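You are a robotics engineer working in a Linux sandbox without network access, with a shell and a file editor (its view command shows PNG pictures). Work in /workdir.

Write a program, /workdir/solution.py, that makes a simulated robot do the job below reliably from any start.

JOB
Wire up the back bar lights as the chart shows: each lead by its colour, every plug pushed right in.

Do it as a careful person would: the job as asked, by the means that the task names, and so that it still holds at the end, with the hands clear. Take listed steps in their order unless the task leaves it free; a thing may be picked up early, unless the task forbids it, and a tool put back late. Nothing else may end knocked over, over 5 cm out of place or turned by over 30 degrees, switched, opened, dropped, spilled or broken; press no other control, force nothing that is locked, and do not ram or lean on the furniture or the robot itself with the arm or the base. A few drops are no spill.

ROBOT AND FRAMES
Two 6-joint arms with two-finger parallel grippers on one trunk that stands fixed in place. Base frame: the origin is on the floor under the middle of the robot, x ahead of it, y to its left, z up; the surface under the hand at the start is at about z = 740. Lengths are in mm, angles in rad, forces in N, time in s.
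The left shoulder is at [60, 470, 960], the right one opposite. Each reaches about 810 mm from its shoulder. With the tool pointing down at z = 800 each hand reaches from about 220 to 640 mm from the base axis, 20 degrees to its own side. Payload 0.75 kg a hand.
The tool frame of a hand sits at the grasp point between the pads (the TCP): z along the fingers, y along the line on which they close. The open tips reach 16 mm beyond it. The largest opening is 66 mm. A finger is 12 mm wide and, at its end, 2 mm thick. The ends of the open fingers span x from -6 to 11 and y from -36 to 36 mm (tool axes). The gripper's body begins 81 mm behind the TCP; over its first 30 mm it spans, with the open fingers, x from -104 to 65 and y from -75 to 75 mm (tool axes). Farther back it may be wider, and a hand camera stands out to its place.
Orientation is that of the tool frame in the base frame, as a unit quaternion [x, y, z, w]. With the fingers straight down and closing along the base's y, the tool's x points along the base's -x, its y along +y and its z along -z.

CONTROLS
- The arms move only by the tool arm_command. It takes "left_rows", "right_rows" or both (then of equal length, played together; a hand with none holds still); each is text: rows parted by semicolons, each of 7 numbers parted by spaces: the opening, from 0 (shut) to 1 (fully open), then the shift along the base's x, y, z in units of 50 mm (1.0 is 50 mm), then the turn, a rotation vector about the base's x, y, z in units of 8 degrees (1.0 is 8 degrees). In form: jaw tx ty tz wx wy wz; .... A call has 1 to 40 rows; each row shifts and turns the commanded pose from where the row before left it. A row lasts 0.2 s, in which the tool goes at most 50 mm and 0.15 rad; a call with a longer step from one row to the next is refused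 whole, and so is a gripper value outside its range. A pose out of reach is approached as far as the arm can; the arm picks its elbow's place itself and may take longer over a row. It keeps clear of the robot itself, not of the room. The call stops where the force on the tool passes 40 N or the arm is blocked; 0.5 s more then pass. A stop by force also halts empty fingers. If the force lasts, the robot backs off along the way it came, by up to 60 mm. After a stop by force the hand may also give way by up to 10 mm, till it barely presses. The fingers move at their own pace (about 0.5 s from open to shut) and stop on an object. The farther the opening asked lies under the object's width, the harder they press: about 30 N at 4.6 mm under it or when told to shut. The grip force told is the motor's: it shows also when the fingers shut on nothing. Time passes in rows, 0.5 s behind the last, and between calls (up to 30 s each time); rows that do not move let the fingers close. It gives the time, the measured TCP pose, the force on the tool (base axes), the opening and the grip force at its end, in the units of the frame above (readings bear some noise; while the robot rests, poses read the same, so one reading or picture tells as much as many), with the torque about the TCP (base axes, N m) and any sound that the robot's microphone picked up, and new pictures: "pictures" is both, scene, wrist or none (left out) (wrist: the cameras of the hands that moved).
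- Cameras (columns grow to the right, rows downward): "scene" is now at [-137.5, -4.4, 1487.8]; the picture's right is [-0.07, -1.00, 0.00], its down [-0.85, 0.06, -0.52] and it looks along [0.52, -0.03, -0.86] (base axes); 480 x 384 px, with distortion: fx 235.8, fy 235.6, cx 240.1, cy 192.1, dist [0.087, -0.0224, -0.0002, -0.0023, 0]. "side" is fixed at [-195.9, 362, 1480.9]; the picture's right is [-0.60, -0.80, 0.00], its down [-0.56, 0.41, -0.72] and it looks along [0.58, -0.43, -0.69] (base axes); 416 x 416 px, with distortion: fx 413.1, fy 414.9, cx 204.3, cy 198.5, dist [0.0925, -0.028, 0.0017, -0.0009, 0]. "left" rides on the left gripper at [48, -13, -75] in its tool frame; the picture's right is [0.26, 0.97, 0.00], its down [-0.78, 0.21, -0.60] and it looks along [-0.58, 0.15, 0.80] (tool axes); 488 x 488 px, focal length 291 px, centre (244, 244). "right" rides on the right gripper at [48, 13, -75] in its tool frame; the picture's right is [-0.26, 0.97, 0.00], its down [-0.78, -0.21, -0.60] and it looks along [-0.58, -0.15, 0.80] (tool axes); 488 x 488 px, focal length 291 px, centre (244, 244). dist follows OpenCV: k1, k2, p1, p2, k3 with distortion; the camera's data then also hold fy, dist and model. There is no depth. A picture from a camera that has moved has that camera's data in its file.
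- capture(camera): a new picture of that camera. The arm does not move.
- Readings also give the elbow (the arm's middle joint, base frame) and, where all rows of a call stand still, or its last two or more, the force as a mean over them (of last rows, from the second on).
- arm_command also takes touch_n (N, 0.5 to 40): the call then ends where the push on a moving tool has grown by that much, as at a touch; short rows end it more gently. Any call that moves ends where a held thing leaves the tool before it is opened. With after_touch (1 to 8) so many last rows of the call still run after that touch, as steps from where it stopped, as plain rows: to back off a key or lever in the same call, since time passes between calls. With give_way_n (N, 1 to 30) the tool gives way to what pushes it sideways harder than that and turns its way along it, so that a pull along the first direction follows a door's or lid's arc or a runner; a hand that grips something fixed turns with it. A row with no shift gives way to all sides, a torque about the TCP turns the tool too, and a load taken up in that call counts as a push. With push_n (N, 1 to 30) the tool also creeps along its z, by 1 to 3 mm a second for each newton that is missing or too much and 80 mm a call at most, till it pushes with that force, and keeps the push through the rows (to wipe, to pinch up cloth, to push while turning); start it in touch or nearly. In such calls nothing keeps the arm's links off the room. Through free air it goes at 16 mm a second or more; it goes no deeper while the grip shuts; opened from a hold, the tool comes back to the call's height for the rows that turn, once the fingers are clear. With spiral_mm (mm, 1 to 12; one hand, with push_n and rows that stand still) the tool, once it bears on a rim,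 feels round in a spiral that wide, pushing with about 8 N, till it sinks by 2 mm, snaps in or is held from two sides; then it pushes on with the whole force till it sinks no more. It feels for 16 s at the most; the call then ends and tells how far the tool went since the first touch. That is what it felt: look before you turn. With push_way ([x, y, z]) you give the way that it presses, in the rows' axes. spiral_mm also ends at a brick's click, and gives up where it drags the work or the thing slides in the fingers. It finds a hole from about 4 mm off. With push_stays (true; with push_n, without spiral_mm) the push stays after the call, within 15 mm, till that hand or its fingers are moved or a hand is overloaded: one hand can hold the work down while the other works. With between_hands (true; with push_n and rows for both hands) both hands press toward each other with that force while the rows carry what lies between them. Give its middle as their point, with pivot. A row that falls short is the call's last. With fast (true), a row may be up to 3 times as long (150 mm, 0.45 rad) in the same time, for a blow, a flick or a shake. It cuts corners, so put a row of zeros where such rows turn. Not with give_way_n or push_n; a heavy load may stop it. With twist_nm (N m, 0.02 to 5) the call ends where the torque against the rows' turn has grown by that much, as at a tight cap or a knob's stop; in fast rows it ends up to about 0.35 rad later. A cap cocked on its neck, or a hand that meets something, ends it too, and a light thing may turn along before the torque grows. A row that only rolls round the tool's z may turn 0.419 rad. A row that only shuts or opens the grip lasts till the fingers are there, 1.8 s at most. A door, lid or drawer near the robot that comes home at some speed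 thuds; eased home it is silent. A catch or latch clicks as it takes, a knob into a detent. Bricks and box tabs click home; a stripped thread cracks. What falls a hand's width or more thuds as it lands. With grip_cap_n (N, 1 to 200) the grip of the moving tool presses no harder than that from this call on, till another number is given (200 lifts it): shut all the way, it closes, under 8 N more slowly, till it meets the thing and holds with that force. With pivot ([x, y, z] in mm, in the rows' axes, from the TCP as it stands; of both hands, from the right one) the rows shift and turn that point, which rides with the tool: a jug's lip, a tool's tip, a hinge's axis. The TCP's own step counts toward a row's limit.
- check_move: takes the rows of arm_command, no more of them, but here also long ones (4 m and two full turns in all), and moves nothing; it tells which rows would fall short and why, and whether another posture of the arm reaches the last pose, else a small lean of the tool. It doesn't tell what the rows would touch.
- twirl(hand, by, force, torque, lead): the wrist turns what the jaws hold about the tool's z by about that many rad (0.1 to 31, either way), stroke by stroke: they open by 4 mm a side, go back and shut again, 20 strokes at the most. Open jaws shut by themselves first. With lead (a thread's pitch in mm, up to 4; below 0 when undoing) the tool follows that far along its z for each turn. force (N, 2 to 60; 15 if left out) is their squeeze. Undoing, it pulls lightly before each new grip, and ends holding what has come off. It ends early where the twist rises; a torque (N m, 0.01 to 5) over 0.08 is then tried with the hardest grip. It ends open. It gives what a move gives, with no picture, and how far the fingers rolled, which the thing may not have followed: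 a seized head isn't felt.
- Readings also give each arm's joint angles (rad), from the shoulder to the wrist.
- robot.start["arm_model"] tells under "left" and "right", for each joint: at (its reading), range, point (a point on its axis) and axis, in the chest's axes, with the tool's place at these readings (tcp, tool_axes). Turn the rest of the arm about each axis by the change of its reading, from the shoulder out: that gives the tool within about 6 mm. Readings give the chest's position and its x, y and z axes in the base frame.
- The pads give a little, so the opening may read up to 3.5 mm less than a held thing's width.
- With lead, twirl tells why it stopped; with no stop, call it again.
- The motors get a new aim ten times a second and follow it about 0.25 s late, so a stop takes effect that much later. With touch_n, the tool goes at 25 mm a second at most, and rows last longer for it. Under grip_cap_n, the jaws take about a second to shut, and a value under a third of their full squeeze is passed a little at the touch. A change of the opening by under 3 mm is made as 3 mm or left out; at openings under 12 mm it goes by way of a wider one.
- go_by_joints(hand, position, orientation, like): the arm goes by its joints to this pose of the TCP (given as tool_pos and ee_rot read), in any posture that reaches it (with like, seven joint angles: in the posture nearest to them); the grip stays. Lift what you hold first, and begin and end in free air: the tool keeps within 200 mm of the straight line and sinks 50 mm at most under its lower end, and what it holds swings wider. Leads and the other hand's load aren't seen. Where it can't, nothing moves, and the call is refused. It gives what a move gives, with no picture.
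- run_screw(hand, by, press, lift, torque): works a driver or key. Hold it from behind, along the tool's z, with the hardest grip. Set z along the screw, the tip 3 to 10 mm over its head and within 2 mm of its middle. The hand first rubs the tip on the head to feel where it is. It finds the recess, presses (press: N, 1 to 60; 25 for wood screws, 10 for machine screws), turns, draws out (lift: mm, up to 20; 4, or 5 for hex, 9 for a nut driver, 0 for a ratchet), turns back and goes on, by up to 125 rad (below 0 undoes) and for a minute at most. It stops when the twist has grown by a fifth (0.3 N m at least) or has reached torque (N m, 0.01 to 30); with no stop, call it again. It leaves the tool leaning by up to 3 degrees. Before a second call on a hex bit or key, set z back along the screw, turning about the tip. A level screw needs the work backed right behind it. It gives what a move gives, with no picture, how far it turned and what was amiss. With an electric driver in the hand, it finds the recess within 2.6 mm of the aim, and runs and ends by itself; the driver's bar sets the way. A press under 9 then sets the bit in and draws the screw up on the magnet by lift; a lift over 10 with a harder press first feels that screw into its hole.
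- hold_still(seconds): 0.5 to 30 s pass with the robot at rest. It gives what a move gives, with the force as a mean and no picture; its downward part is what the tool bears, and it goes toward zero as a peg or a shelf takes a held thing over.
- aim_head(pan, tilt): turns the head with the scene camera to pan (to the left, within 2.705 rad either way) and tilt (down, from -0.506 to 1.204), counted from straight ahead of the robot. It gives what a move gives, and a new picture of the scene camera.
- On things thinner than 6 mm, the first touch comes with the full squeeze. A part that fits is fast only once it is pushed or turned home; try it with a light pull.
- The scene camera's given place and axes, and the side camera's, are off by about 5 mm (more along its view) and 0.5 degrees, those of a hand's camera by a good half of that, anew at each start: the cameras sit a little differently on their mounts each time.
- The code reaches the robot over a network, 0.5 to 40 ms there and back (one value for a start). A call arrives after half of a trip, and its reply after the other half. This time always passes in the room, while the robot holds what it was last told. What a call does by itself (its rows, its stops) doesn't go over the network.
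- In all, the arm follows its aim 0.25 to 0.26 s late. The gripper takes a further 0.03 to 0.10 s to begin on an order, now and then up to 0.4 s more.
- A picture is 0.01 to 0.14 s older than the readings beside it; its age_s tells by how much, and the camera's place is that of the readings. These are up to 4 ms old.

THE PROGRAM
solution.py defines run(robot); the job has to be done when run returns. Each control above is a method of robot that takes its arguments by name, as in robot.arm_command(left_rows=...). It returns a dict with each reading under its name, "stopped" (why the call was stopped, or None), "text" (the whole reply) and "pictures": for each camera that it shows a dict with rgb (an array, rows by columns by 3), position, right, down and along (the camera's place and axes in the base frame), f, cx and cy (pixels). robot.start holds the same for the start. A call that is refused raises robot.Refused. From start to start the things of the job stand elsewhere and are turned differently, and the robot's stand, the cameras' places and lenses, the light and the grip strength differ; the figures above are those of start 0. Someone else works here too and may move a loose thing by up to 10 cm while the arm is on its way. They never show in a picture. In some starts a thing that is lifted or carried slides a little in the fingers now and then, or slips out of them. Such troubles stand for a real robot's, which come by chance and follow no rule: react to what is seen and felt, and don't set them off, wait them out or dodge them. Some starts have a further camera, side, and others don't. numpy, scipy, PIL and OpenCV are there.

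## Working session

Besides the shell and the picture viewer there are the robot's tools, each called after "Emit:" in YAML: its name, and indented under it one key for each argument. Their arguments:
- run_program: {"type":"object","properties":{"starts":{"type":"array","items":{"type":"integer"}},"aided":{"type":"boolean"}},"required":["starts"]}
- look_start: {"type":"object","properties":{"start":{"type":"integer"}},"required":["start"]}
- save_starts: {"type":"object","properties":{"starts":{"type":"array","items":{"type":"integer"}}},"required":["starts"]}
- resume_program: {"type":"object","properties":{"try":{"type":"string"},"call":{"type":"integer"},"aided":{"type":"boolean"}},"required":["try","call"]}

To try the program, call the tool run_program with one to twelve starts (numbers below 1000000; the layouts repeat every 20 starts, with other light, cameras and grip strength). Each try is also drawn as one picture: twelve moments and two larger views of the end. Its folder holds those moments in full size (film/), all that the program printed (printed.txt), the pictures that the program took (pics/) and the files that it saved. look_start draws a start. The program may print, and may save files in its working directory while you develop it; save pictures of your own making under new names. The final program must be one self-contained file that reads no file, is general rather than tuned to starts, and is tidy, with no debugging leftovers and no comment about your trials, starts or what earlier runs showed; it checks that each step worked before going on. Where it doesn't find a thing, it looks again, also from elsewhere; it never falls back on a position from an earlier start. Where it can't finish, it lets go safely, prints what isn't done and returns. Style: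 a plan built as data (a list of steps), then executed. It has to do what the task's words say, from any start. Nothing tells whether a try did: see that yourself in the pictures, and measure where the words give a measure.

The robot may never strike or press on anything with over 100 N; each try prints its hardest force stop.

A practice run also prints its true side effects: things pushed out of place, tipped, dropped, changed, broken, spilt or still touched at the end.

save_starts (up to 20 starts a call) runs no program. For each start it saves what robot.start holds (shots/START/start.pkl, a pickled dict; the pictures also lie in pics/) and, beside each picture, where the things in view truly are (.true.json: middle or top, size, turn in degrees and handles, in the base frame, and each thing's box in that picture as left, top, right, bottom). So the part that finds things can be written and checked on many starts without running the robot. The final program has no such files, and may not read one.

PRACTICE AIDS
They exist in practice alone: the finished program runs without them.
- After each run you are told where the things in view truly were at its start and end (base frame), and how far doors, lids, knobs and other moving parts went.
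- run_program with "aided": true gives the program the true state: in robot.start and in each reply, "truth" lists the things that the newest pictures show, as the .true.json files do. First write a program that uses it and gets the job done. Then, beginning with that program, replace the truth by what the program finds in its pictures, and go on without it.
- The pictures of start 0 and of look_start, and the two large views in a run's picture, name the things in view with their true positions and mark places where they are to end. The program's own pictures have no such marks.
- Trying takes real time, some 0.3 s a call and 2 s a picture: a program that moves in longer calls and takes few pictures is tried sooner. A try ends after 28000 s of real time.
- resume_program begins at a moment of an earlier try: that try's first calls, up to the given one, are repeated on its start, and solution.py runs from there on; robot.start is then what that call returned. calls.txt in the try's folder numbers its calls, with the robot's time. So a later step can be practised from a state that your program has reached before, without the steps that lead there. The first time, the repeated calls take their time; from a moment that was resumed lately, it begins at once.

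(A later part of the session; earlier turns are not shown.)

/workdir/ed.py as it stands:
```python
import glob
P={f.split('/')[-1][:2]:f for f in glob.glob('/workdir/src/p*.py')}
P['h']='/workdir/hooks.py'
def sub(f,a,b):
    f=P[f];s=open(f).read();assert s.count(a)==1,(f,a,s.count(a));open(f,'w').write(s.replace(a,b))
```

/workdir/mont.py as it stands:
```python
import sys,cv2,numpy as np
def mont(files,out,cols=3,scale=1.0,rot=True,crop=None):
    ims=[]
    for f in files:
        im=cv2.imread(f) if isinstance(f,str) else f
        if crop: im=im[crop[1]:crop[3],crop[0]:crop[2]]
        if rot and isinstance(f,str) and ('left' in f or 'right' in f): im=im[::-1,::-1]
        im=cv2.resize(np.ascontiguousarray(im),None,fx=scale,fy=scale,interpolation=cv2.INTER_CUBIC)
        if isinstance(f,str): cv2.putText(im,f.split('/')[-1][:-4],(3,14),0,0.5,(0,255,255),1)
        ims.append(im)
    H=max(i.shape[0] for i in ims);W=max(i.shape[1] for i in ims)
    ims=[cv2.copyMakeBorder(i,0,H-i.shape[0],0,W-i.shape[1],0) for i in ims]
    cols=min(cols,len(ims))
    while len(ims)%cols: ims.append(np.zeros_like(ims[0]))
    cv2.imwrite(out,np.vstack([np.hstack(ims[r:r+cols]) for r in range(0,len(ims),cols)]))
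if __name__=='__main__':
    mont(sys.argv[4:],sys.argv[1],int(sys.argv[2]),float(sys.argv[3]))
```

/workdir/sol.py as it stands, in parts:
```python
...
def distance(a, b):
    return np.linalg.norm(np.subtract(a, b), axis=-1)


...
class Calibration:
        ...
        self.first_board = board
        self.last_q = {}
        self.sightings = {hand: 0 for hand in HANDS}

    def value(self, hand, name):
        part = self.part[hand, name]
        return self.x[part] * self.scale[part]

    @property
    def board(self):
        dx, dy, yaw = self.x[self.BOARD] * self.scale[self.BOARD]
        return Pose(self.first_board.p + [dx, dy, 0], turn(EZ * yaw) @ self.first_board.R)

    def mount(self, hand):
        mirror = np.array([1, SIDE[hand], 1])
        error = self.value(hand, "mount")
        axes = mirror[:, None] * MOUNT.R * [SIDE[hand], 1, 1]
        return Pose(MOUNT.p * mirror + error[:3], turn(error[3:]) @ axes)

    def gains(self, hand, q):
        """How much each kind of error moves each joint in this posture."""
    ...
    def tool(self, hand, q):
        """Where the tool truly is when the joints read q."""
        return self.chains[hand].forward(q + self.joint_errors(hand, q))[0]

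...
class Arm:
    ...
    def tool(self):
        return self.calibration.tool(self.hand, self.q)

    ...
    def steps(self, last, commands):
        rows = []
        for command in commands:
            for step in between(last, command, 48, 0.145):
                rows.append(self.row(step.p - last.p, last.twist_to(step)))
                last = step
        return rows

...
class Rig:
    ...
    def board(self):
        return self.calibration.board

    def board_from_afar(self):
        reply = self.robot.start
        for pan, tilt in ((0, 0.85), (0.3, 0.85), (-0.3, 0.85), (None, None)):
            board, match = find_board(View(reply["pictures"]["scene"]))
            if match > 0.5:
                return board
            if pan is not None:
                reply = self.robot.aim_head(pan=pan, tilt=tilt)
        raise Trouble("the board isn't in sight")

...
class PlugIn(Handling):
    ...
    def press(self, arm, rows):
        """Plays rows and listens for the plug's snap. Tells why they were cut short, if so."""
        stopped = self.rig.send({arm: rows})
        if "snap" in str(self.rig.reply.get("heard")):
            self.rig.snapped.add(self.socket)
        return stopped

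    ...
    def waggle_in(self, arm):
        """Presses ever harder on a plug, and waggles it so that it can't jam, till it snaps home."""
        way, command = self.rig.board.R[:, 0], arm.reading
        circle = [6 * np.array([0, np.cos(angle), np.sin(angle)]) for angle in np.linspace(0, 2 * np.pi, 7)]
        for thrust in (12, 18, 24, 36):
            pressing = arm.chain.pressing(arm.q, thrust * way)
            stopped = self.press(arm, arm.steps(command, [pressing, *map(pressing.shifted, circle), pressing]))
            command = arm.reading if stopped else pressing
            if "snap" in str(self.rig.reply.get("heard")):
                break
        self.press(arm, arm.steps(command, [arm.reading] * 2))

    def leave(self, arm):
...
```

```bash
cd /workdir && cat src/p1_geometry.py; cat hooks.py mkdev.sh mkstress.sh; cat t_wag.py t_seg.py
```

```text
from contextlib import suppress
from itertools import product

import cv2
import numpy as np
from scipy.optimize import minimize
from scipy.spatial.transform import Rotation

TABLE_Z = 740.0
HANDS = ("left", "right")
SIDE = {"left": 1.0, "right": -1.0}
EX, EY, EZ = np.eye(3)


# ---------------------------------------------------------------- geometry

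def turn(vector):
    """The rotation matrix of a rotation vector."""
    return cv2.Rodrigues(np.asarray(vector, float))[0]


def turn_vector(matrix):
    return Rotation.from_matrix(matrix).as_rotvec()


def unit(vector):
    return vector / np.linalg.norm(vector, axis=-1, keepdims=True)


def wrap(angle):
    return (angle + np.pi) % (2 * np.pi) - np.pi


def distance(a, b):
    return np.linalg.norm(np.subtract(a, b), axis=-1)


def heading(yaw):
    return np.array([np.cos(yaw), np.sin(yaw), 0.0])


class Pose:
    """A frame: its origin p and its axes, the columns of R."""

    def __init__(self, p, R=None):
        self.p = np.array(p, float)
        self.R = np.eye(3) if R is None else R

    def __mul__(self, other):
        return Pose(self.p + self.R @ other.p, self.R @ other.R)

    def inverse(self):
        return Pose(-self.R.T @ self.p, self.R.T)

    def outer(self, points):
        return np.asarray(points, float) @ self.R.T + self.p

    def inner(self, points):
        return (np.asarray(points, float) - self.p) @ self.R

    def shifted(self, shift):
        return Pose(self.p + shift, self.R)

    def twist_to(self, other):
        return turn_vector(other.R @ self.R.T)

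    def is_near(self, other, shift, angle):
        return distance(self.p, other.p) < shift and np.linalg.norm(self.twist_to(other)) < angle


def tool_axes(yaw, pitch=0.0, roll=0.0):
    """Fingers down and closing across the heading yaw, their tips leaning forward by
    pitch, the whole hand rolled about the heading by roll."""
    return turn(EZ * yaw) @ turn(EX * roll) @ turn(EY * (np.pi - pitch))


class Chain:
    """The kinematics of one arm: waist, shoulder, elbow and a wrist whose three axes meet."""

    MOVING = [0, 1, 3, 4, 5, 6]
    STIFFNESS = np.array([70.0, 230.0, 230.0, 60.0, 110.0, 30.0])  # N m per rad

    def __init__(self, start, hand):
        model = start["arm_model"][hand]
        points = np.array(model["point"])[self.MOVING] + start["chest position"]
        at = np.array(model["at"])[self.MOVING]
        upper = points[2] - points[1]
        self.range = np.array(model["range"])[self.MOVING]
        self.sense = np.sign(model["axis"][0][2])
        self.shoulder = points[1]
        self.upper = np.linalg.norm(upper)
        self.bend = np.arctan2(upper @ heading(self.sense * at[0]), upper[2]) - at[1]
        self.fore = np.linalg.norm(points[4] - points[2])
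        self.hand = np.linalg.norm(np.add(model["tcp"], start["chest position"]) - points[4])

    def forward(self, q):
        """The tool's pose, and a point on each joint's axis with that axis."""
        waist = turn(EZ * self.sense * q[0])
        elbow = self.shoulder + self.upper * waist @ turn(EY * (q[1] + self.bend)) @ EZ
        fore = waist @ turn(EY * (q[1] + q[2]))
        wrist = elbow + self.fore * fore[:, 2]
        hand = fore @ turn(EZ * self.sense * q[3]) @ turn(EY * q[4])
        return (Pose(wrist + self.hand * hand[:, 2], hand @ turn(EZ * self.sense * q[5])),
                np.array([self.shoulder, self.shoulder, elbow, wrist, wrist, wrist]),
                np.array([self.sense * EZ, waist[:, 1], waist[:, 1], self.sense * fore[:, 2],
                          hand[:, 1], self.sense * hand[:, 2]]))

    def solve(self, pose):
        """The joint angles for a pose, and how much farther the arm could stretch."""
        span = pose.p - self.hand * pose.R[:, 2] - self.shoulder
        spare = self.upper + self.fore - np.linalg.norm(span)
        a, b, c = self.upper, self.fore, np.linalg.norm(span) + min(spare - 0.01, 0)
        bearing, lean = np.arctan2(span[1], span[0]), np.arctan2(np.hypot(*span[:2]), span[2])
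        shoulder = lean - np.arccos((a * a + c * c - b * b) / (2 * a * c)) - self.bend
        fore = lean + np.arccos((b * b + c * c - a * a) / (2 * b * c))
        M = turn(EY * -fore) @ turn(EZ * -bearing) @ pose.R
        return np.array([self.sense * bearing, shoulder, fore - shoulder,
                         self.sense * np.arctan2(M[1, 2], M[0, 2]), np.arccos(np.clip(M[2, 2], -1, 1)),
                         self.sense * np.arctan2(M[2, 1], -M[2, 0])]), spare

    def reading(self, reply, hand):
        """The joint angles of a reply, their rounding undone by the tool's position."""
        q = np.array(reply[f"{hand}_joint angles"])[self.MOVING]
        tool, points, axes = self.forward(q)
        jacobian = np.cross(axes, tool.p - points).T
        return q + jacobian.T @ np.linalg.solve(jacobian @ jacobian.T + 1e4 * np.eye(3),
                                                reply[f"{hand}_tool_pos"] - tool.p)

    def pressing(self, q, force):
        """The pose to command, so that the tool stays where it is and presses with a force."""
        tool, points, axes = self.forward(q)
        return self.forward(q + np.cross(axes, tool.p - points) @ force / 1000 / self.STIFFNESS)[0]

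    def give(self, q, force):
        """The shift and turn by which that pose leads the tool."""
        tool, lead = self.forward(q)[0], self.pressing(q, force)
        return np.r_[lead.p - tool.p, tool.twist_to(lead)]

    def weight_torques(self, q):
        """Roughly what each joint bears of the arm's own weight (N m)."""
        tool, points, axes = self.forward(q)
        shoulder, elbow, wrist = points[1:4]
        middles = np.array([(shoulder + elbow) / 2, (2 * elbow + wrist) / 3, (elbow + 5 * wrist) / 6,
                            tool.outer([0, 0, -95]), tool.outer([-15, 0, -110])])
        masses = np.array([1.2, 0.9, 0.4, 0.3, 0.7])
        torques = np.zeros(6)
        for j in range(1, 6):
            lever = masses[j - 1:] @ (middles[j - 1:] - points[j]) / 1000
            torques[j] = axes[j] @ np.cross(lever, -9.81 * EZ)
        return torques


class View:
    """A picture and the pose of its camera (x right, y down, z along the view)."""

    def __init__(self, picture):
        self.rgb = np.asarray(picture["rgb"], np.float32)
        axes = np.array([picture["right"], picture["down"], picture["along"]]).T
        self.pose = Pose(picture["position"], Rotation.from_matrix(axes).as_matrix())
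        self.focal = np.array([picture["f"], picture.get("fy", picture["f"])])
        self.centre = np.array([picture["cx"], picture["cy"]]) - 0.5
        self.dist = picture.get("dist")
        self.clear = np.ones(self.rgb.shape[:2], np.float32)
        self.marks = 0  # how many of the board's marks were matched in it

    def project(self, points, pose=None):
        local = (pose or self.pose).inner(points)
        xy = local[..., :2] / np.maximum(local[..., 2:], 1.0)
        if self.dist is not None:
            k1, k2, p1, p2 = self.dist[:4]
            x, y = xy[..., 0], xy[..., 1]
            r2 = np.minimum(x * x + y * y, 3.0)
            radial = 1 + k1 * r2 + k2 * r2 * r2
            xy = np.stack([x * radial + 2 * p1 * x * y + p2 * (r2 + 2 * x * x),
                           y * radial + 2 * p2 * x * y + p1 * (r2 + 2 * y * y)], -1)
        return xy * self.focal + self.centre

    def derivative(self, points):
        """How the pixels of points change as these move (distortion aside)."""
        x, y, z = self.pose.inner(points).T
        zero = np.zeros_like(z)
        local = np.array([[1 / z, zero, -x / z ** 2], [zero, 1 / z, -y / z ** 2]])
        return self.focal[0] * local.transpose(2, 0, 1) @ self.pose.R.T

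    def hide(self, corners, pose=None):
        """Marks the picture as unusable where a convex solid shows."""
        ahead = (pose or self.pose).inner(corners)[:, 2] > 3
        if ahead.sum() > 2:
            outline = np.clip(self.project(corners[ahead], pose), -8000, 8000)
            hull = cv2.convexHull(np.round(outline).astype(np.int32))
            cv2.fillConvexPoly(self.clear, hull, 0)
            cv2.polylines(self.clear, [hull], True, 0, 3)

    def sample(self, points, image=None):
        """What the picture shows at a grid of points, and where nothing hides them."""
        uv = np.clip(self.project(points), -100, 2000).astype(np.float32)
        image = self.rgb if image is None else image
        return (cv2.remap(image, uv, None, cv2.INTER_LINEAR, borderMode=cv2.BORDER_REPLICATE),
                cv2.remap(self.clear, uv, None, cv2.INTER_LINEAR) > 0.99)


def grid(origin, across, down, columns, rows):
    """Points origin + column * across + row * down."""
    return (np.asarray(origin, float) + np.arange(columns)[None, :, None] * across
            + np.arange(rows)[:, None, None] * down)


def box(xs, ys, zs):
    return np.array([(x, y, z) for x in xs for y in ys for z in zs], float)




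# ================= development hooks
import sys, time, traceback
sys.path.insert(0,'/workdir')
from devlog import Proxy, extra
np.set_printoptions(precision=1,suppress=True,linewidth=190)
_R=[None];SAVE=[True]
def say(*a): print('%3d'%len(_R[0].log),*a)
def P(p): return '(%.0f,%.0f,%.0f°)'%(p.p[0],p.p[1],np.degrees(yaw_of(p)))
def G(g): return '%s behind %d pitch %d roll %d%s %s clutter %.2f cost %.1f plug %s'%(g.arm.hand,g.spot.behind,g.pitch,g.roll,' rev' if g.axes_in_hand[1,1]<0 else '','FIT' if g.fit else 'relay',g.spot.clutter,g.cost,P(g.spot.plug))
def draw(view,poses,name,crop=None):
    if not SAVE[0]: return
    im=cv2.resize(np.uint8(np.clip(255*(view.rgb[:,:,::-1]/255)**.75,0,255)),None,fx=2,fy=2,interpolation=cv2.INTER_CUBIC)
    for pose,c in zip(poses,((0,255,0),(255,0,255),(255,255,0))*9):
        for part in (BODY,TAIL): cv2.polylines(im,[cv2.convexHull(np.int32(np.clip((view.project(pose.outer(part))*2+.5),-999,2000)*16))],True,c,1,cv2.LINE_AA,4)
    im=im[::-1,::-1]
    cv2.imwrite('%03d_%s.jpg'%(len(_R[0].log),name),im if crop is None else im[crop])
def mosaic(scene,name,marks=()):
    if not SAVE[0]: return
    x0,y0=scene.board.p[:2]+[60,660]
    pts=grid([x0,y0,TABLE_Z+2.5],-EY,-EX,1240,345);tot=0;W=1e-6
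    for v,_,_ in scene.looks:
        im,seen=v.sample(pts);w=(seen+1e-5*(np.abs(v.project(pts)-244).max(-1)<243))*(300/distance(pts,v.pose.p))**10;tot=tot+im*w[...,None];W=W+w
    im=np.uint8(np.clip(255*((tot/W[...,None])[...,::-1]/255)**.8,0,255)).copy();px=lambda p:(int(y0-p[1]),int(x0-p[0]))
    for p,s in scene.plugs:
        cv2.circle(im,px(p.outer([30,0,0])),3,(0,255,0),1);cv2.putText(im,'%.2f'%s,px(p.p+[14,0,0]),0,.4,(0,255,0))
    for p in marks: cv2.arrowedLine(im,px(p.outer([-10,0,0])),px(p.outer([10,0,0])),(255,0,255),1,tipLength=.3)
    cv2.imwrite('%03d_%s.jpg'%(len(_R[0].log),name),im)
def wrapm(cls,name,after=None,before=None):
    f=getattr(cls,name)
    def g(self,*a,**k):
        if before: before(self,*a,**k)
        t=time.process_time()
        try: r=f(self,*a,**k)
        except Trouble as e:
            if not getattr(e,'said',0): say('TROUBLE in',name,':',str(e)[:110]);e.said=1
            raise
        if after: after(self,r,time.process_time()-t,*a,**k)
        return r
    setattr(cls,name,g)
wrapm(Rig,'calibrate',lambda s,r,t:say('board',s.board.p,s.calibration.sightings))
wrapm(Handling,'find',lambda s,r,t:(say('find %d'%len(s.scene.looks),[P(p)+'%.2f/%.2f'%(k,c) for k,p,c in r]),mosaic(s.scene,'survey')))
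wrapm(Rig,'send',lambda s,r,t,*a,**k:r and say('STOP',r.replace('the force on the tool passed its limit','force').split('(the read')[0].split('; the comm')[0][11:110]))
wrapm(Handling,'carry_out',None,lambda s:say('=====',s.colour,getattr(s,'socket','aside'),{(a.hand[0],p):round(float(c),1) for (a,p),c in sorted(s.ways.items(),key=lambda x:x[1])[:3]}) if getattr(s,'socket',0) not in s.plugged else 0)
wrapm(PlugIn,'attempt');wrapm(SetAside,'attempt');wrapm(Handling,'lay_down');wrapm(Handling,'release');wrapm(Rig,'inspect')
wrapm(Handling,'choose',lambda s,r,t,*a:say('choose %.0fs'%t,G(r)))
def _ci(s,r,t,*a):
    say('close_in %.0fs'%t,G(r),[round(c,2) for p,c in s.scene.plugs if distance(p.p,r.spot.plug.p)<1]);draw(s.scene.looks[-1][0],[r.spot.plug],'hover')
wrapm(Handling,'close_in',_ci)
wrapm(Handling,'take',lambda s,r,t,g:say('take w',g.arm.width,'N',_R[0].last[g.arm.hand+'_finger_force'],'miss',_miss[0]))
_held=Grip.held;_miss=[0]
def held(s,tool):
    _miss[0]=(tool.p-s.tool.p)@s.spot.pose.R;return _held(s,tool)
Grip.held=held
_rp=resting_place
def resting_place(arm,scene,*a):
    t=time.process_time();r=_rp(arm,scene,*a);say('rest at %.0fs'%(time.process_time()-t),r and P(r));mosaic(scene,'rest',[r] if r else []);return r
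_fit=[None];_sh=[None]
wrapm(Outline,'fit',lambda s,r,t,g,*a:_fit.__setitem__(0,(s.view,g,*r)))
wrapm(Silhouette,'shares',lambda s,r,t,p:_sh.__setitem__(0,np.round(np.array(r)*100).astype(int)))
def _ch(s,r,t,arm):
    v,g,p,sc=_fit[0];say('hold',r,g.inner(p.p),'pitch %.1f'%np.degrees(turn_vector(g.R.T@p.R))[1],'%.2f'%sc,_sh[0],'w',arm.width,'tip',arm.held.inner([PAD_X,0,16.1])[::2],'roll',s.roll);draw(v,[g,p],'hold',np.s_[300:740,280:700])
wrapm(PlugIn,'check_hold',_ch)
def _gi(s,r,t,arm,view,socket,colour):
    v,g,p,sc=_fit[0];say('gap',socket,r if r is None else round(r,1),g.inner(p.p),'%.2f'%sc,_sh[0],view.marks);draw(v,[p],'gap')
wrapm(Rig,'gap_in',_gi)
wrapm(PlugIn,'line_up');wrapm(PlugIn,'press_home',None,lambda s,g:say('PRESS HOME',g))
_cur=[None]
def _tr(s,r,t,*a,**k):
    if _cur[0]:
        c,arm,tr=_cur[0];tr.append('%.1f/%.0f,%.0f%s'%((arm.tool.p-c.at(arm,0).p)[0],-arm.force[0],arm.force[1],'*' if s.reply.get('heard') else ''))
wrapm(Rig,'send',_tr)
_push=PlugIn.push
def push(s,arm,**k):
    _cur[0]=(s,arm,[]);say('push from',arm.tool.p-s.at(arm,0).p,arm.force,'w',arm.width)
    try: r=_push(s,arm,**k)
    finally: tr=_cur[0][2];_cur[0]=None
    say('   ','SNAP' if '*' in ''.join(tr) else 'NOSNAP',r,' '.join(tr));return r
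PlugIn.push=push
_wag=PlugIn.waggle_in
def wag(s,arm):
    _cur[0]=(s,arm,[]);say('waggle from',arm.hand,arm.tool.p-s.at(arm,0).p,arm.force,'w',arm.width)
    try: _wag(s,arm)
    finally: tr=_cur[0][2];_cur[0]=None
    say('   ','WSNAP' if '*' in ''.join(tr) else 'WNOSNAP',' '.join(tr))
PlugIn.waggle_in=wag
_run=run
def run(robot):
    sys.stdout=open('out.txt','w',buffering=1);_R[0]=Proxy(robot);t=time.time()
    try: _run(_R[0])
    except Exception: traceback.print_exc(file=sys.stdout)
    say('END real %.0f cpu %.0f'%(time.time()-t,time.process_time()))
#!/bin/bash
cd /workdir; ./build.sh; cat sol.py hooks.py > solution.py; python3 -c "import solution"
#!/bin/bash
cd /workdir; ./mkdev.sh; sed -i 's/if at_rim or thrust > 32 or depth > 15:/if at_rim or thrust > 32 or depth > 5.3:/' solution.py; grep -c "depth > 5.3" solution.py
import re,glob,sys,collections
for d in sorted(glob.glob('runs/%s_*'%sys.argv[1]),key=lambda d:int(d.split('start')[1])):
    L=open(d+'/out.txt').read().split('\n');R=collections.OrderedDict()
    for i,l in enumerate(L):
        if '=====' in l: cur=''.join(l.split('=====')[1].split('{')[0].split()[1:]).replace('splitter','s').replace('light','').replace('dimmer','d').replace('powerpack','p')[:3]
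        if 'waggle from' in l: h=l.split()[3][0]
        if 'WSNAP' in l or 'WNOSNAP' in l:
            T=re.findall(r'(-?[\d.]+)/(-?\d+),(-?\d+)(\*?)',l);k=next((j for j,t in enumerate(T) if t[3]),None)
            R.setdefault(cur,[]).append('x' if k is None else str(k+1))
    print(d[9:],' '.join(k+':'+''.join(v[:9])+('…' if len(v)>9 else '') for k,v in R.items()),'|',L[-3][:70])
import sys,re
L=open(sys.argv[1]+'/out.txt').read().split('\n');on=False;n=0;skip=int(sys.argv[4]) if len(sys.argv)>4 else 0
for l in L:
    if '=====' in l: on=sys.argv[2] in l
    if on and not any(k in l for k in('choose','find','PRESS HOME',"isn't right in")):
        n+=1
        if n>skip: print(re.sub(r' +',' ',l)[:170])
        if n>=skip+int(sys.argv[3]): break
```

```bash
cd /workdir && python3 t_wag.py 014; for s in 14 24 32; do echo == $s; grep -n -E "=====|waggle from|WNOSNAP|WSNAP" runs/014_start$s/out.txt | cut -c1-130 | awk '/=====/{h=$0;next} /waggle from/{w=$0;next} /WNOSNAP/{c[h]++; if(c[h]<=1){print h; print w; print $0}}' | cut -c1-120| head -30; done
```

```text
start13 she:xxxxxxx3 men:1 til:1 sC:xxxxxxxx4 sB:1 sA:xx2 sIN:1 dOU:3 dIN:1 pOU:1 | Every plug is right in.
start14 she:1 men:2 til:1 sC:xxxxxxxxx… sB:1 sA:1 sIN:1 dOU:1 dIN:2 pOU:4 | Not done: yellow lead into splitter C
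start15 she:1 men:1 til:2 sC:4 sB:1 sA:1 sIN:1 dOU:1 dIN:1 pOU:1 | Every plug is right in.
start16 she:2 men:1 til:4 sC:1 sB:1 sA:1 sIN:1 dOU:xxxx4 dIN:2 pOU:2 | Every plug is right in.
start17 she:1 men:1 til:2 sC:x4 sB:1 sA:1 dOU:1 dIN:1 pOU:3 | Every plug is right in.
start18 she:xxxx4 men:x3 til:1 sC:4 sB:1 sA:2 sIN:1 dOU:2 dIN:3 pOU:1 | Every plug is right in.
start24 she:xxxxxxxxx men:1 til:xxx4 sC:2 sB:2 sA:2 sIN:1 dOU:1 dIN:xxxxxxxxx… pOU:xxxxxxxxx… | Not done: yellow lead into shelf light
start32 she:4 men:x4xxxxxxx… til:2 sC:x4 sB:xxxxx sA:xx4 sIN:1 dOU:11 dIN:xxxxxxxxx… pOU:3 | Not done: black lead into dimmer IN; blue lead into splitter B
== 14
74:151 ===== yellow splitter C {('r', 20): 0.0, ('r', 15): 0.2, ('r', 25): 0.2}
87:179 waggle from right [ 5.4 -0.   0. ] [-7.3 -9.   3.2] w 5.8
90:184     WNOSNAP 6.7/10,6 7.4/22,-2 7.1/-3,5 6.9/-1,4 6.9/-1,4
262:485 ===== yellow splitter C {('r', 20): 0.0, ('r', 15): 0.2, ('r', 25): 0.2}
302:585 waggle from right [ 5.3 -0.   0. ] [-5.5 -6.6  3.2] w 5.5
305:590     WNOSNAP 6.7/10,5 7.4/21,-1 7.8/-3,6 8.2/-2,4 8.1/-2,4
348:641 ===== yellow splitter C {('r', 20): 0.0, ('r', 15): 0.2, ('r', 25): 0.2}
352:648 waggle from right [ 4. -0. -0.] [-6.7 -8.9  3.6] w 5.8
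355:653     WNOSNAP 5.2/10,4 6.0/20,0 6.6/-4,6 6.5/-2,3 6.5/-1,3
== 24
16: 41 ===== yellow shelf light {('r', 20): 0.0, ('r', 15): 0.2, ('r', 25): 0.2}
38: 91 waggle from right [4.7 0.  0. ] [-5.4 -5.9  3.6] w 5.8
41: 96     WNOSNAP 6.2/9,5 6.9/20,-0 6.8/-3,5 6.8/-1,4 6.8/-1,3
84:167 ===== blue till light {('r', 10): 1.0, ('r', 20): 1.0, ('r', 15): 1.0}
105:270 waggle from right [5.7 0.  0. ] [-5.8 -3.2  3.9] w 5.8
108:275     WNOSNAP 6.8/13,2 7.9/22,-0 8.3/-0,4 8.2/1,2 8.2/1,2
250:556 ===== black dimmer IN {('l', 20): 0.7, ('l', 15): 0.8, ('l', 10): 1.0}
263:583 waggle from left [5.5 0.  0. ] [-5.2  2.8  4.1] w 6.1
266:588     WNOSNAP 6.5/14,2 7.0/24,3 6.7/1,-0 6.9/0,-1 6.9/1,-1
335:694 ===== black power pack OUT {('l', 20): 1.0, ('l', 15): 1.2, ('l', 10): 1.5}
348:722 waggle from left [5.3 0.  0. ] [-6.2  3.2  3. ] w 6.1
351:727     WNOSNAP 6.3/16,0 7.2/24,0 6.7/0,0 6.8/1,1 6.7/2,1
425:839 ===== yellow shelf light {('r', 20): 0.0, ('r', 15): 0.2, ('r', 25): 0.2}
451:925 waggle from right [5.1 0.  0. ] [-5.5 -6.1  3.6] w 5.8
454:930     WNOSNAP 6.1/12,2 7.0/19,2 7.1/-2,6 7.0/-2,5 7.1/-2,5
508:1021 ===== black dimmer IN {('l', 20): 0.7, ('l', 15): 0.8, ('l', 10): 1.0}
523:1050 waggle from left [5.5 0.  0. ] [-5.2  3.   4. ] w 6.1
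526:1055     WNOSNAP 6.7/12,-0 7.1/26,4 6.8/-0,0 7.0/1,-0 7.0/1,-1
580:1136 ===== black power pack OUT {('l', 20): 1.0, ('l', 15): 1.2, ('l', 10): 1.5}
595:1165 waggle from left [5.2 0.  0. ] [-4.3  1.4  2.8] w 6.1
598:1170     WNOSNAP 6.2/15,1 7.0/26,3 6.6/1,1 6.9/1,-0 6.9/1,0
671:1281 ===== yellow shelf light {('r', 20): 0.0, ('r', 15): 0.2, ('r', 25): 0.2}
675:1288 waggle from right [4.3 0.  0. ] [-6.4 -8.3  3.5] w 6.1
678:1293     WNOSNAP 4.7/10,3 6.0/19,1 6.3/-3,5 6.3/-3,6 6.3/-3,6
753:1418 ===== black power pack OUT {('l', 20): 1.0, ('l', 15): 1.2, ('l', 10): 1.5}
768:1447 waggle from left [5.2 0.  0. ] [-5.   1.2  4.2] w 6.1
771:1452     WNOSNAP 6.3/13,-1 6.8/24,3 6.7/1,1 6.8/1,0 6.8/2,0
== 32
34: 73 ===== red menu light {('r', 15): 0.8, ('r', 10): 1.0, ('r', 20): 1.0}
47:103 waggle from right [5.3 0.  0. ] [-5.4 -1.7  4.2] w 5.7
50:108     WNOSNAP 6.9/12,1 8.1/23,-0 8.4/1,2 8.4/1,0 8.3/0,1
146:263 ===== yellow splitter C {('r', 20): 0.0, ('r', 15): 0.2, ('r', 25): 0.2}
159:294 waggle from right [5.2 0.  0. ] [-7.8 -8.   3.8] w 5.7
162:299     WNOSNAP 6.7/10,4 7.3/15,4 7.1/-3,4 9.0/-4,6 8.9/-4,6
174:314 ===== blue splitter B {('r', 20): 0.1, ('r', 25): 0.2, ('r', 30): 0.5}
187:343 waggle from right [ 5.  0. -0.] [-5.5 -6.2  3.2] w 5.7
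190:348     WNOSNAP 6.0/13,0 7.2/16,5 7.5/-3,6 7.4/-1,2 7.3/-3,5
252:438 ===== red splitter A {('r', 25): 1.2, ('r', 30): 1.2, ('r', 20): 1.3}
270:479 waggle from right [5.6 0.  0. ] [-4.8 -6.   3.5] w 5.5
274:484     WNOSNAP 6.4/8,5 6.5/-1,1 6.5/-5,7 6.4/2,-3 6.3/3,-4
335:597 ===== black dimmer IN {('l', 20): 0.0, ('l', 15): 0.2, ('l', 25): 0.5}
348:627 waggle from left [5.3 0.  0. ] [-5.3  3.6  4. ] w 5.9
351:632     WNOSNAP 6.6/15,3 7.9/25,5 7.7/-1,-1 7.8/-3,-4 7.6/-2,-3
436:764 ===== red menu light {('r', 15): 0.8, ('r', 10): 1.0, ('r', 20): 1.0}
440:771 waggle from right [7.3 0.  0. ] [-6.  -3.9  3.4] w 5.7
443:776     WNOSNAP 9.6/14,-2 10.1/24,-2 10.4/1,1 10.5/0,1 10.5/0,1
498:863 ===== black dimmer IN {('l', 20): 0.0, ('l', 15): 0.2, ('l', 25): 0.5}
519:912 waggle from left [5.4 0.  0. ] [-7.1  5.7  3.2] w 5.9
522:917     WNOSNAP 6.3/18,5 7.0/24,5 7.0/-1,-2 7.1/-0,0 7.1/2,1
670:1140 ===== black dimmer IN {('l', 20): 0.0, ('l', 15): 0.2, ('l', 25): 0.5}
720:1230 waggle from left [ 5.3  0.  -0. ] [-7.   6.2  3.8] w 5.9
723:1235     WNOSNAP 6.6/15,2 7.5/23,3 7.5/-0,-1 7.5/-0,0 7.5/0,-0
```

```bash
cd /workdir && sed -i "s#^D,H=.*#D,H='/workdir/runs/014_start14','right'#" exp_w.py && cp exp_w.py solution.py && sed -n 175,181p runs/014_start14/calls.txt | cut -c1-150
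```

```text
175 412.6 s arm_command
176 416.9 s arm_command
177 419.2 s arm_command
178 421.6 s arm_command
179 423.6 s arm_command
180 426.1 s arm_command
181 428.6 s arm_command
```

Emit:
resume_program:
  try: "014_start14"
  call: 179

```text
start 14: the program ran to its end; ended at 426 s after 3 calls; force stops 0; side effects: bl yellow lead a is still touched; picture: runs/016_start14/film.png
truly, at the start (base frame, mm): black lead middle [331.0, 228.0, 743.0]; black plug middle [308.0, 363.0, 746.0], turned 9.0 degrees; black plug middle [355.0, 94.0, 746.0], turned 11.0 degrees; white lead middle [375.0, -203.0, 743.0]; white plug middle [383.0, -66.0, 746.0], turned -4.0 degrees; white plug middle [368.0, -339.0, 746.0], turned -2.0 degrees; red lead middle [355.0, -77.0, 743.0]; red plug middle [399.0, 156.0, 746.0], turned -14.0 degrees; red plug middle [312.0, -310.0, 746.0], turned -8.0 degrees; blue lead middle [247.0, -60.0, 743.0]; blue plug middle [272.0, 196.0, 746.0], turned -173.0 degrees; blue plug middle [222.0, -315.0, 746.0], turned 8.0 degrees; yellow lead middle [229.0, 65.0, 743.0]; yellow plug middle [235.0, 262.0, 746.0], turned -180.0 degrees; yellow plug middle [195.0, -127.0, 746.0], turned 160.0 degrees; wiring chart middle [767.0, 3.0, 873.0], turned -83.0 degrees
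truly, at the end (base frame, mm): black lead middle [363.0, 472.0, 743.0]; black plug middle [365.0, 608.0, 747.0], turned -177.0 degrees; black plug middle [343.0, 337.0, 746.0], turned 167.0 degrees; white lead middle [327.0, 444.0, 748.0]; white plug middle [307.0, 579.0, 747.0], turned 4.0 degrees; white plug middle [354.0, 311.0, 749.0], turned -37.0 degrees; red lead middle [344.0, -85.0, 747.0]; red plug middle [389.0, 138.0, 747.0], turned 163.0 degrees; red plug middle [431.0, -249.0, 769.0], turned 122.0 degrees; blue lead middle [302.0, -167.0, 747.0]; blue plug middle [270.0, 83.0, 747.0], turned -166.0 degrees; blue plug middle [431.0, -349.0, 770.0], turned 92.0 degrees; yellow lead middle [328.0, -106.0, 757.0]; yellow plug middle [432.0, -54.0, 770.0], turned 89.0 degrees; yellow plug middle [432.0, -150.0, 770.0], turned -92.0 degrees; wiring chart middle [767.0, 3.0, 873.0], turned -83.0 degrees
```

```bash
cd /workdir && cat runs/016_start14/out.txt; sed -i "s#^D,H=.*#D,H='/workdir/runs/014_start24','right'#" exp_w.py && cp exp_w.py solution.py
```

```text
rest d [-0.   0.1  0. ] [ 0.1  0.1 -0.1] F [-6.9 -8.6  2.7] w 5.8  
(10, 0, 0) d [ 0.2  0.5 -0.2] [ 0.2  0.  -0.2] F [-18.9 -11.4   3.1] w 5.8  
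(20, 0, 0) d [ 5.5 -0.1  0.5] [ 0.3 -0.8  0.2] F [-22.1  -4.3   1.6] w 5.8 snap 
```

Emit:
resume_program:
  try: "014_start24"
  call: 91

```text
start 24: the program ran to its end; ended at 246 s after 10 calls; force stops 0; side effects: bl yellow lead b is still touched; picture: runs/017_start24/film.png
truly, at the start (base frame, mm): black lead middle [364.0, 193.0, 744.0]; black plug middle [392.0, 327.0, 746.0], turned -10.0 degrees; black plug middle [340.0, 58.0, 746.0], turned -11.0 degrees; white lead middle [334.0, -180.0, 745.0]; white plug middle [397.0, -58.0, 747.0], turned -28.0 degrees; white plug middle [285.0, -307.0, 746.0], turned -20.0 degrees; red lead middle [358.0, 98.0, 743.0]; red plug middle [327.0, 333.0, 746.0], turned 7.0 degrees; red plug middle [389.0, -137.0, 746.0], turned 8.0 degrees; blue lead middle [312.0, 132.0, 743.0]; blue plug middle [291.0, 388.0, 746.0], turned -163.0 degrees; blue plug middle [333.0, -124.0, 746.0], turned 16.0 degrees; yellow lead middle [222.0, 151.0, 743.0]; yellow plug middle [237.0, 347.0, 746.0], turned -178.0 degrees; yellow plug middle [208.0, -45.0, 746.0], turned 27.0 degrees; wiring chart middle [727.0, -2.0, 873.0], turned -83.0 degrees
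truly, at the end (base frame, mm): black lead middle [345.0, 487.0, 744.0]; black plug middle [363.0, 622.0, 746.0], turned -1.0 degrees; black plug middle [315.0, 353.0, 747.0], turned -17.0 degrees; white lead middle [274.0, 508.0, 745.0]; white plug middle [277.0, 645.0, 746.0], turned -1.0 degrees; white plug middle [277.0, 371.0, 747.0], turned 1.0 degrees; red lead middle [358.0, 98.0, 743.0]; red plug middle [330.0, 334.0, 746.0], turned -1.0 degrees; red plug middle [388.0, -137.0, 747.0], turned 20.0 degrees; blue lead middle [313.0, 133.0, 743.0]; blue plug middle [293.0, 389.0, 746.0], turned 4.0 degrees; blue plug middle [334.0, -123.0, 746.0], turned 5.0 degrees; yellow lead middle [298.0, 12.0, 751.0]; yellow plug middle [233.0, 192.0, 747.0], turned -168.0 degrees; yellow plug middle [431.0, -100.0, 771.0], turned -29.0 degrees; wiring chart middle [727.0, -2.0, 873.0], turned -83.0 degrees
```

```bash
cd /workdir && cat runs/017_start24/out.txt; sed -i "s#^D,H=.*#D,H='/workdir/runs/014_start24','left'#" exp_w.py && cp exp_w.py solution.py
```

```text
rest d [-0.  -0.  -0.1] [-0.  0.  0.] F [-5.1 -5.5  3.1] w 5.8  
(10, 0, 0) d [ 0.1 -0.1 -0.2] [-0.1  0.   0.3] F [-16.4  -8.    1.9] w 5.8  
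(20, 0, 0) d [ 1.5 -0.2  0.5] [-0.1 -0.1  0.2] F [-24.4  -7.8   2.1] w 5.8  
(20, 6, 0) d [2.3 1.2 1.5] [ 0.2 -0.2  0.2] F [-27.5 -14.4   3. ] w 5.8  
(20, -6, 0) d [ 4.2 -1.5  0.9] [-0.3 -0.1  0.3] F [-23.6   0.    4.5] w 6.1  
(20, 0, 0) d [ 4.2 -1.1  0.8] [-0.2 -0.1  0.2] F [1.6 3.1 0.5] w 6.1   the arm was blocked; the commanded pose is now th
(20, 0, 6) d [ 4.4 -1.4  1. ] [-0.3 -0.2  0.2] F [-23.4  -4.3  -5.7] w 6.1  
(20, 0, -6) d [ 4.3 -1.3  1.1] [-0.2 -0.2 -0. ] F [-17.4   1.1   4. ] w 6.1  
(20, 0, 0) d [ 4.4 -1.2  1. ] [-0.2 -0.3 -0.1] F [-16.6   4.4  -0.8] w 6.1  
(25, 8, 0) d [5.3 0.9 1.5] [ 0.6 -0.5 -0.3] F [-19.9  -3.8  -2.6] w 6.1 snap 
```

Emit:
resume_program:
  try: "014_start24"
  call: 722

```text
start 24: the program ran to its end; ended at 1678 s after 15 calls; force stops 18, the hardest at 60 N; side effects: bl yellow lead b is still touched; picture: runs/018_start24/film.png
truly, at the start (base frame, mm): black lead middle [364.0, 193.0, 744.0]; black plug middle [392.0, 327.0, 746.0], turned -10.0 degrees; black plug middle [340.0, 58.0, 746.0], turned -11.0 degrees; white lead middle [334.0, -180.0, 745.0]; white plug middle [397.0, -58.0, 747.0], turned -28.0 degrees; white plug middle [285.0, -307.0, 746.0], turned -20.0 degrees; red lead middle [358.0, 98.0, 743.0]; red plug middle [327.0, 333.0, 746.0], turned 7.0 degrees; red plug middle [389.0, -137.0, 746.0], turned 8.0 degrees; blue lead middle [312.0, 132.0, 743.0]; blue plug middle [291.0, 388.0, 746.0], turned -163.0 degrees; blue plug middle [333.0, -124.0, 746.0], turned 16.0 degrees; yellow lead middle [222.0, 151.0, 743.0]; yellow plug middle [237.0, 347.0, 746.0], turned -178.0 degrees; yellow plug middle [208.0, -45.0, 746.0], turned 27.0 degrees; wiring chart middle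 [727.0, -2.0, 873.0], turned -83.0 degrees
truly, at the end (base frame, mm): black lead middle [346.0, 486.0, 745.0]; black plug middle [365.0, 622.0, 747.0], turned -3.0 degrees; black plug middle [317.0, 353.0, 746.0], turned -15.0 degrees; white lead middle [309.0, 189.0, 743.0]; white plug middle [222.0, 293.0, 747.0], turned -146.0 degrees; white plug middle [418.0, 109.0, 747.0], turned -125.0 degrees; red lead middle [323.0, -187.0, 771.0]; red plug middle [280.0, -16.0, 747.0], turned 166.0 degrees; red plug middle [430.0, -200.0, 769.0], turned -102.0 degrees; blue lead middle [332.0, -282.0, 764.0]; blue plug middle [395.0, -251.0, 748.0], turned -67.0 degrees; blue plug middle [432.0, -206.0, 757.0], turned -167.0 degrees; yellow lead middle [169.0, 19.0, 97.0]; yellow plug middle [175.0, -93.0, 52.0], turned 159.0 degrees; yellow plug middle [96.0, -62.0, 146.0], turned -14.0 degrees
```

```bash
cd /workdir; cat runs/018_start24/out.txt; ls runs/018_start24 | head -20; head -c 600 runs/014_start24/printed.txt
```

```text
rest d [0.1 0.  0. ] [-0. -0.  0.] F [-14.5   0.1  -2.3] w 0.0  
(10, 0, 0) d [ 6.2 -8.4  0.7] [-0.3 -0.9 -1.5] F [-8.  -0.6  0.3] w 0.0  
(20, 0, 0) d [ 13.4 -17.5   0.9] [-0.3 -1.9 -3.4] F [1.5 0.2 1. ] w 0.0  
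(20, 6, 0) d [8.1 8.2 2.6] [ 0.2 -2.1 -0.9] F [-8.9  0.2 -1.3] w 0.0  
(20, -6, 0) d [ 18.3 -46.4  -2.5] [-1.1 -1.9 -6.2] F [10.4 -0.7  2.3] w 0.0  
(20, 0, 0) d [ 12.7 -16.8  -1.3] [-0.6 -1.9 -3.2] F [4.7 0.3 1.2] w 0.0  
(20, 0, 6) d [ 13.9 -14.7   1.4] [ 0.3 -2.2 -3.4] F [-3.7  0.4 -3.4] w 0.0  
(20, 0, -6) d [ 13.5 -17.9  -5.1] [-0.9 -1.8 -3.3] F [ 0.9 -0.1  2.8] w 0.0  
(20, 0, 0) d [ 13.5 -17.   -5.3] [-0.4 -1.6 -3.4] F [ 8.4 -0.8  1.5] w 0.0  
(25, 8, 0) d [ 8.5 13.5 -2.8] [ 0.7 -2.1 -0.8] F [ 0.1 -0.5 -1.2] w 0.0  
(25, -8, 0) d [ 23.2 -59.1  -5.3] [-1.3 -2.3 -8. ] F [-6.1 -0.1 -1.9] w 0.0  
(25, 0, 8) d [ 18.9 -19.3   4.7] [ 0.4 -3.1 -4.2] F [-2.4  0.5 -4.4] w 0.0  
(25, 0, -8) d [ 18.9 -25.2  -7.2] [-1.  -2.1 -4.3] F [ 0.  -0.1  3. ] w 0.0  
(25, 0, 0) d [ 18.6 -24.1  -6.2] [-0.5 -2.  -4.3] F [ 3.   0.7 -2.2] w 0.0  
(0, 0, 0) d [  2.    3.9 -10.2] [-0.4  0.6  0.1] F [12.7  0.5 -1. ] w 0.0  
calls.txt
film
film.png
out.txt
pics
printed.txt
solution.py
```

View /workdir/runs/018_start24/film.png

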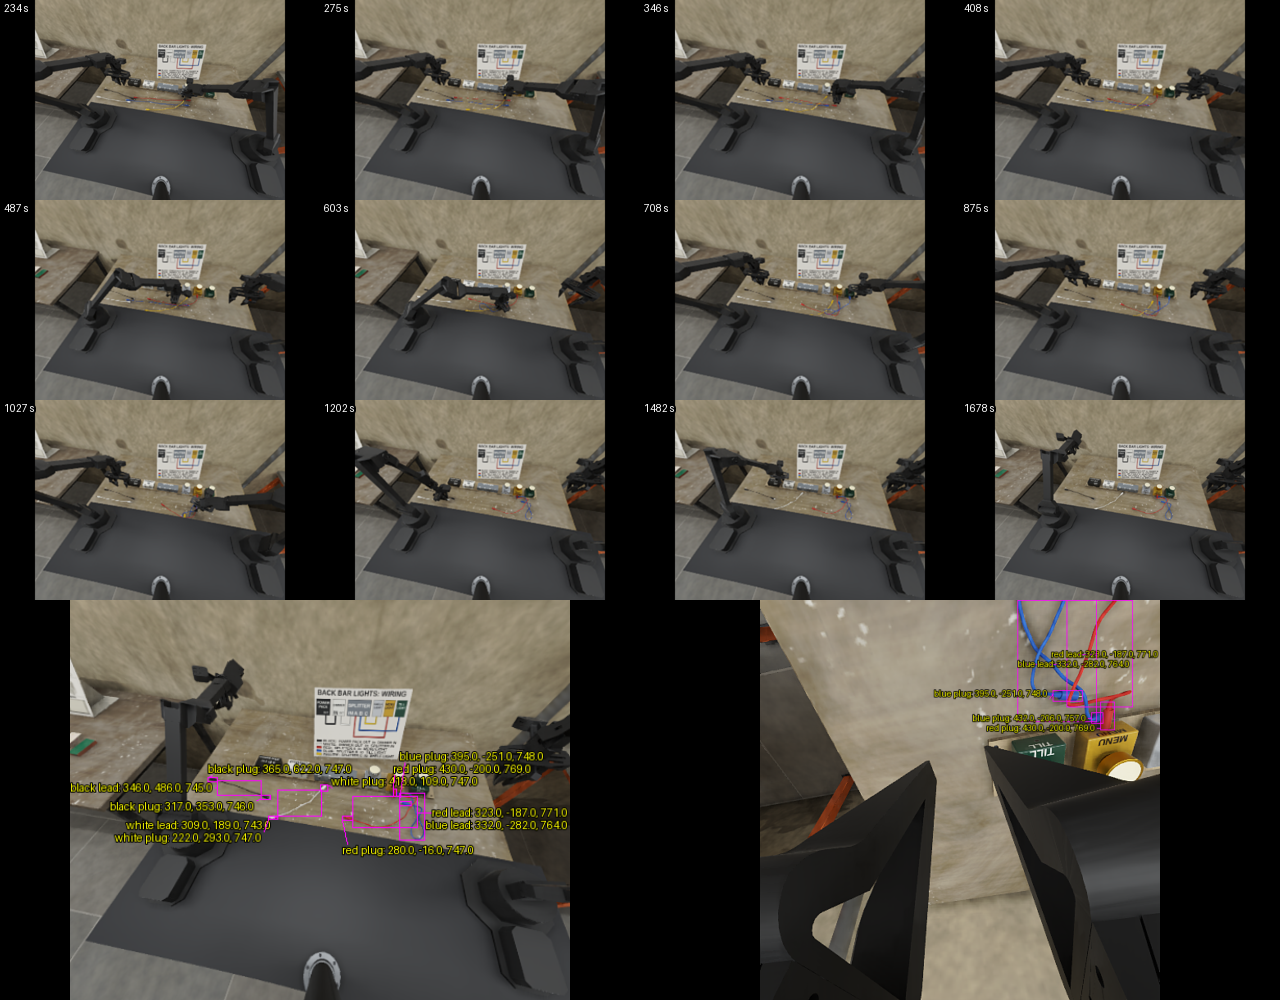

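```bash
cd /workdir && cat > /tmp/e.py <<'EOF'
from ed import *
sub('p8','''        way, command = self.rig.board.R[:, 0], arm.reading
        circle = [6 * np.array([0, np.cos(angle), np.sin(angle)]) for angle in np.linspace(0, 2 * np.pi, 7)]
        for thrust in (12, 18, 24, 36):
            pressing = arm.chain.pressing(arm.q, thrust * way)
            stopped = self.press(arm, arm.steps(command, [pressing, *map(pressing.shifted, circle), pressing]))
            command = arm.reading if stopped else pressing
            if "snap" in str(self.rig.reply.get("heard")):
                break
        self.press(arm, arm.steps(command, [arm.reading] * 2))
''','''        q, command, axes = arm.q, arm.reading, self.rig.board.R
        sways = ((0, 0), (7, 0), (-7, 0), (0, 6), (0, -6))
        for force in [(10, 0, 0)] + [(thrust, *sway) for thrust in (20, 25, 30) for sway in sways]:
            pressing = arm.chain.pressing(q, axes @ force)
            command = arm.reading if self.press(arm, arm.steps(command, [pressing])) else pressing
            if self.rig.hears_snap or not arm.holds_something or distance(arm.tool.p, first.p) > 12:
                break
        self.press(arm, arm.steps(command, [arm.reading] * 2))
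''')
sub('p8','''        q, command, axes = arm.q, arm.reading, self.rig.board.R
''','''        q, first, command, axes = arm.q, arm.tool, arm.reading, self.rig.board.R
''')
sub('p8','''        if "snap" in str(self.rig.reply.get("heard")):
            self.rig.snapped.add''','''        if self.rig.hears_snap:
            self.rig.snapped.add''')
sub('p6','''    def board_from_afar(self):''','''    @property
    def hears_snap(self):
        return "snap" in str(self.reply.get("heard"))

    def board_from_afar(self):''')
EOF
python3 /tmp/e.py; ./mkstress.sh; python3 t_seg.py runs/014_start24 "shelf" 200 | grep -v -E "waggle|WNO|push from|NOSNAP" | tail -22 | cut -c1-140
```

```text
1
1316 gap shelf light 4.5 [-4.1 0.8 -0.2] 0.08 [-51 39 -35] 5
1317 gap shelf light 4.5 [-3.8 0.8 0. ] 0.10 [-59 39 -34] 5
1318 gap shelf light 4.5 [-2.5 -0.5 -0.7] 0.09 [-51 26 -18] 5
1324 gap shelf light 4.5 [-4.1 0.3 -0.2] 0.09 [-51 34 -35] 5
1325 gap shelf light 4.5 [-3.8 -0.2 0. ] 0.09 [-60 25 -36] 5
1326 gap shelf light 4.5 [-2.7 -0.2 -0.5] 0.10 [-49 22 -18] 6
1332 gap shelf light 4.5 [-4.2 1. -0.3] 0.07 [-48 42 -34] 4
1333 gap shelf light 4.5 [-4. 0.7 0. ] 0.09 [-59 38 -33] 4
1334 gap shelf light None [-6.3 0.2 -0.2] 0.10 [-34 -19 -6] 5
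1340 gap shelf light 4.5 [-4.3 0.2 -0.2] 0.07 [-51 34 -35] 5
1341 gap shelf light 4.5 [-3.5 0.7 -0.2] 0.09 [-58 39 -34] 4
1342 gap shelf light None [-6.5 -0.5 -0.3] 0.09 [-34 -16 -6] 5
1349 gap shelf light None [ 0.4 -0.3 0. ] 0.08 [-17 -64 -38] 2
1351 gap shelf light 4.5 [-4.3 0.5 0. ] 0.09 [-57 39 -33] 3
1352 gap shelf light 4.5 [-2.7 -0.2 -0.5] 0.09 [-48 19 -16] 5
1358 gap shelf light 4.5 [-4.1 -0. -0.2] 0.08 [-49 33 -35] 4
1359 gap shelf light 4.5 [-3.7 0.3 0. ] 0.09 [-59 36 -34] 5
1360 gap shelf light 4.5 [-2.8 -0.3 -0.5] 0.10 [-50 23 -17] 5
1367 gap shelf light None [ 2.6 0.3 -0.1] 0.17 [ -6 -93 -32] 2
1369 gap shelf light 4.5 [-4.5 0.3 0. ] 0.10 [-57 41 -32] 3
1370 gap shelf light None [-6.7 -0.5 -0.3] 0.10 [-33 -18 -5] 4
1376 gap shelf light 4.5 [-4.3 0.7 -0.2] 0.07 [-49 41 -35] 5
```

```bash
cd /workdir && ls runs/014_start24/ | grep -E "^(1293|129[0-9]|130[0-9]|131[0-9]|133[0-9])_" | tr '\n' ' '; python3 mont.py v/m.png 3 0.42 runs/014_start24/1295_gap.jpg runs/014_start24/1316_gap.jpg runs/014_start24/1334_gap.jpg; grep -n -E "^(12[89][0-9]|130[0-9]|131[0-5]) " runs/014_start24/out.txt | cut -c1-140
```

```text
1295_gap.jpg 1296_gap.jpg 1297_gap.jpg 1308_gap.jpg 1309_gap.jpg 1310_gap.jpg 1316_gap.jpg 1317_gap.jpg 1318_gap.jpg 1332_gap.jpg 1333_gap.jpg 1334_gap.jpg 669:1281 find 2 ['(361,641,86°)0.84/0.84', '(392,370,-80°)0.36/0.81']
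670:1281 ===== white aside {}
671:1281 ===== yellow shelf light {('r', 20): 0.0, ('r', 15): 0.2, ('r', 25): 0.2}
672:1283 gap shelf light 6.0 [-6.  -0.2  0.2] 0.23 [ 61  90 -48] 2
673:1284 gap shelf light 5.7 [-5.7 -1.  -0.5] 0.20 [ 65  80 -56] 4
674:1284 PRESS HOME 5.699999999999993
675:1288 waggle from right [4.3 0.  0. ] [-6.4 -8.3  3.5] w 6.1
676:1291 STOP row 4 (right hand): force at 40 N 
677:1292 STOP row 5 (right hand): the arm was blocked
678:1293     WNOSNAP 4.7/10,3 6.0/19,1 6.3/-3,5 6.3/-3,6 6.3/-3,6
679:1295 gap shelf light 9.5 [-9.5 -1.   0.2] 0.19 [ 61  76 -44] 2
680:1295 TROUBLE in attempt : the yellow plug isn't right in
681:1296 gap shelf light 8.7 [-8.7 -1.3  0. ] 0.15 [ 65  64 -51] 2
682:1297 gap shelf light 4.5 [ 2.  -1.  -0.3] 0.07 [ 39  39 -18] 4
683:1297 PRESS HOME 4.5
684:1301 waggle from right [ 5.5  0.  -0. ] [-7.1 -7.6  3.7] w 6.5
685:1304 STOP row 6 (right hand): the arm was blocked
686:1305 STOP row 5 (right hand): the arm was blocked
687:1306     WNOSNAP 6.7/11,3 8.6/18,2 7.4/2,-4 8.8/-4,6 8.8/-4,6
688:1308 gap shelf light 4.7 [-4.7  1.2 -0.3] 0.12 [-46  43 -25] 3
689:1308 TROUBLE in attempt : the yellow plug isn't right in
690:1309 gap shelf light 4.5 [-4.5  0.2  0. ] 0.10 [-57  40 -33] 3
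691:1310 gap shelf light None [-5.5 -0.  -0.5] 0.09 [-35 -12  -7] 5
692:1310 PRESS HOME 4.5
```

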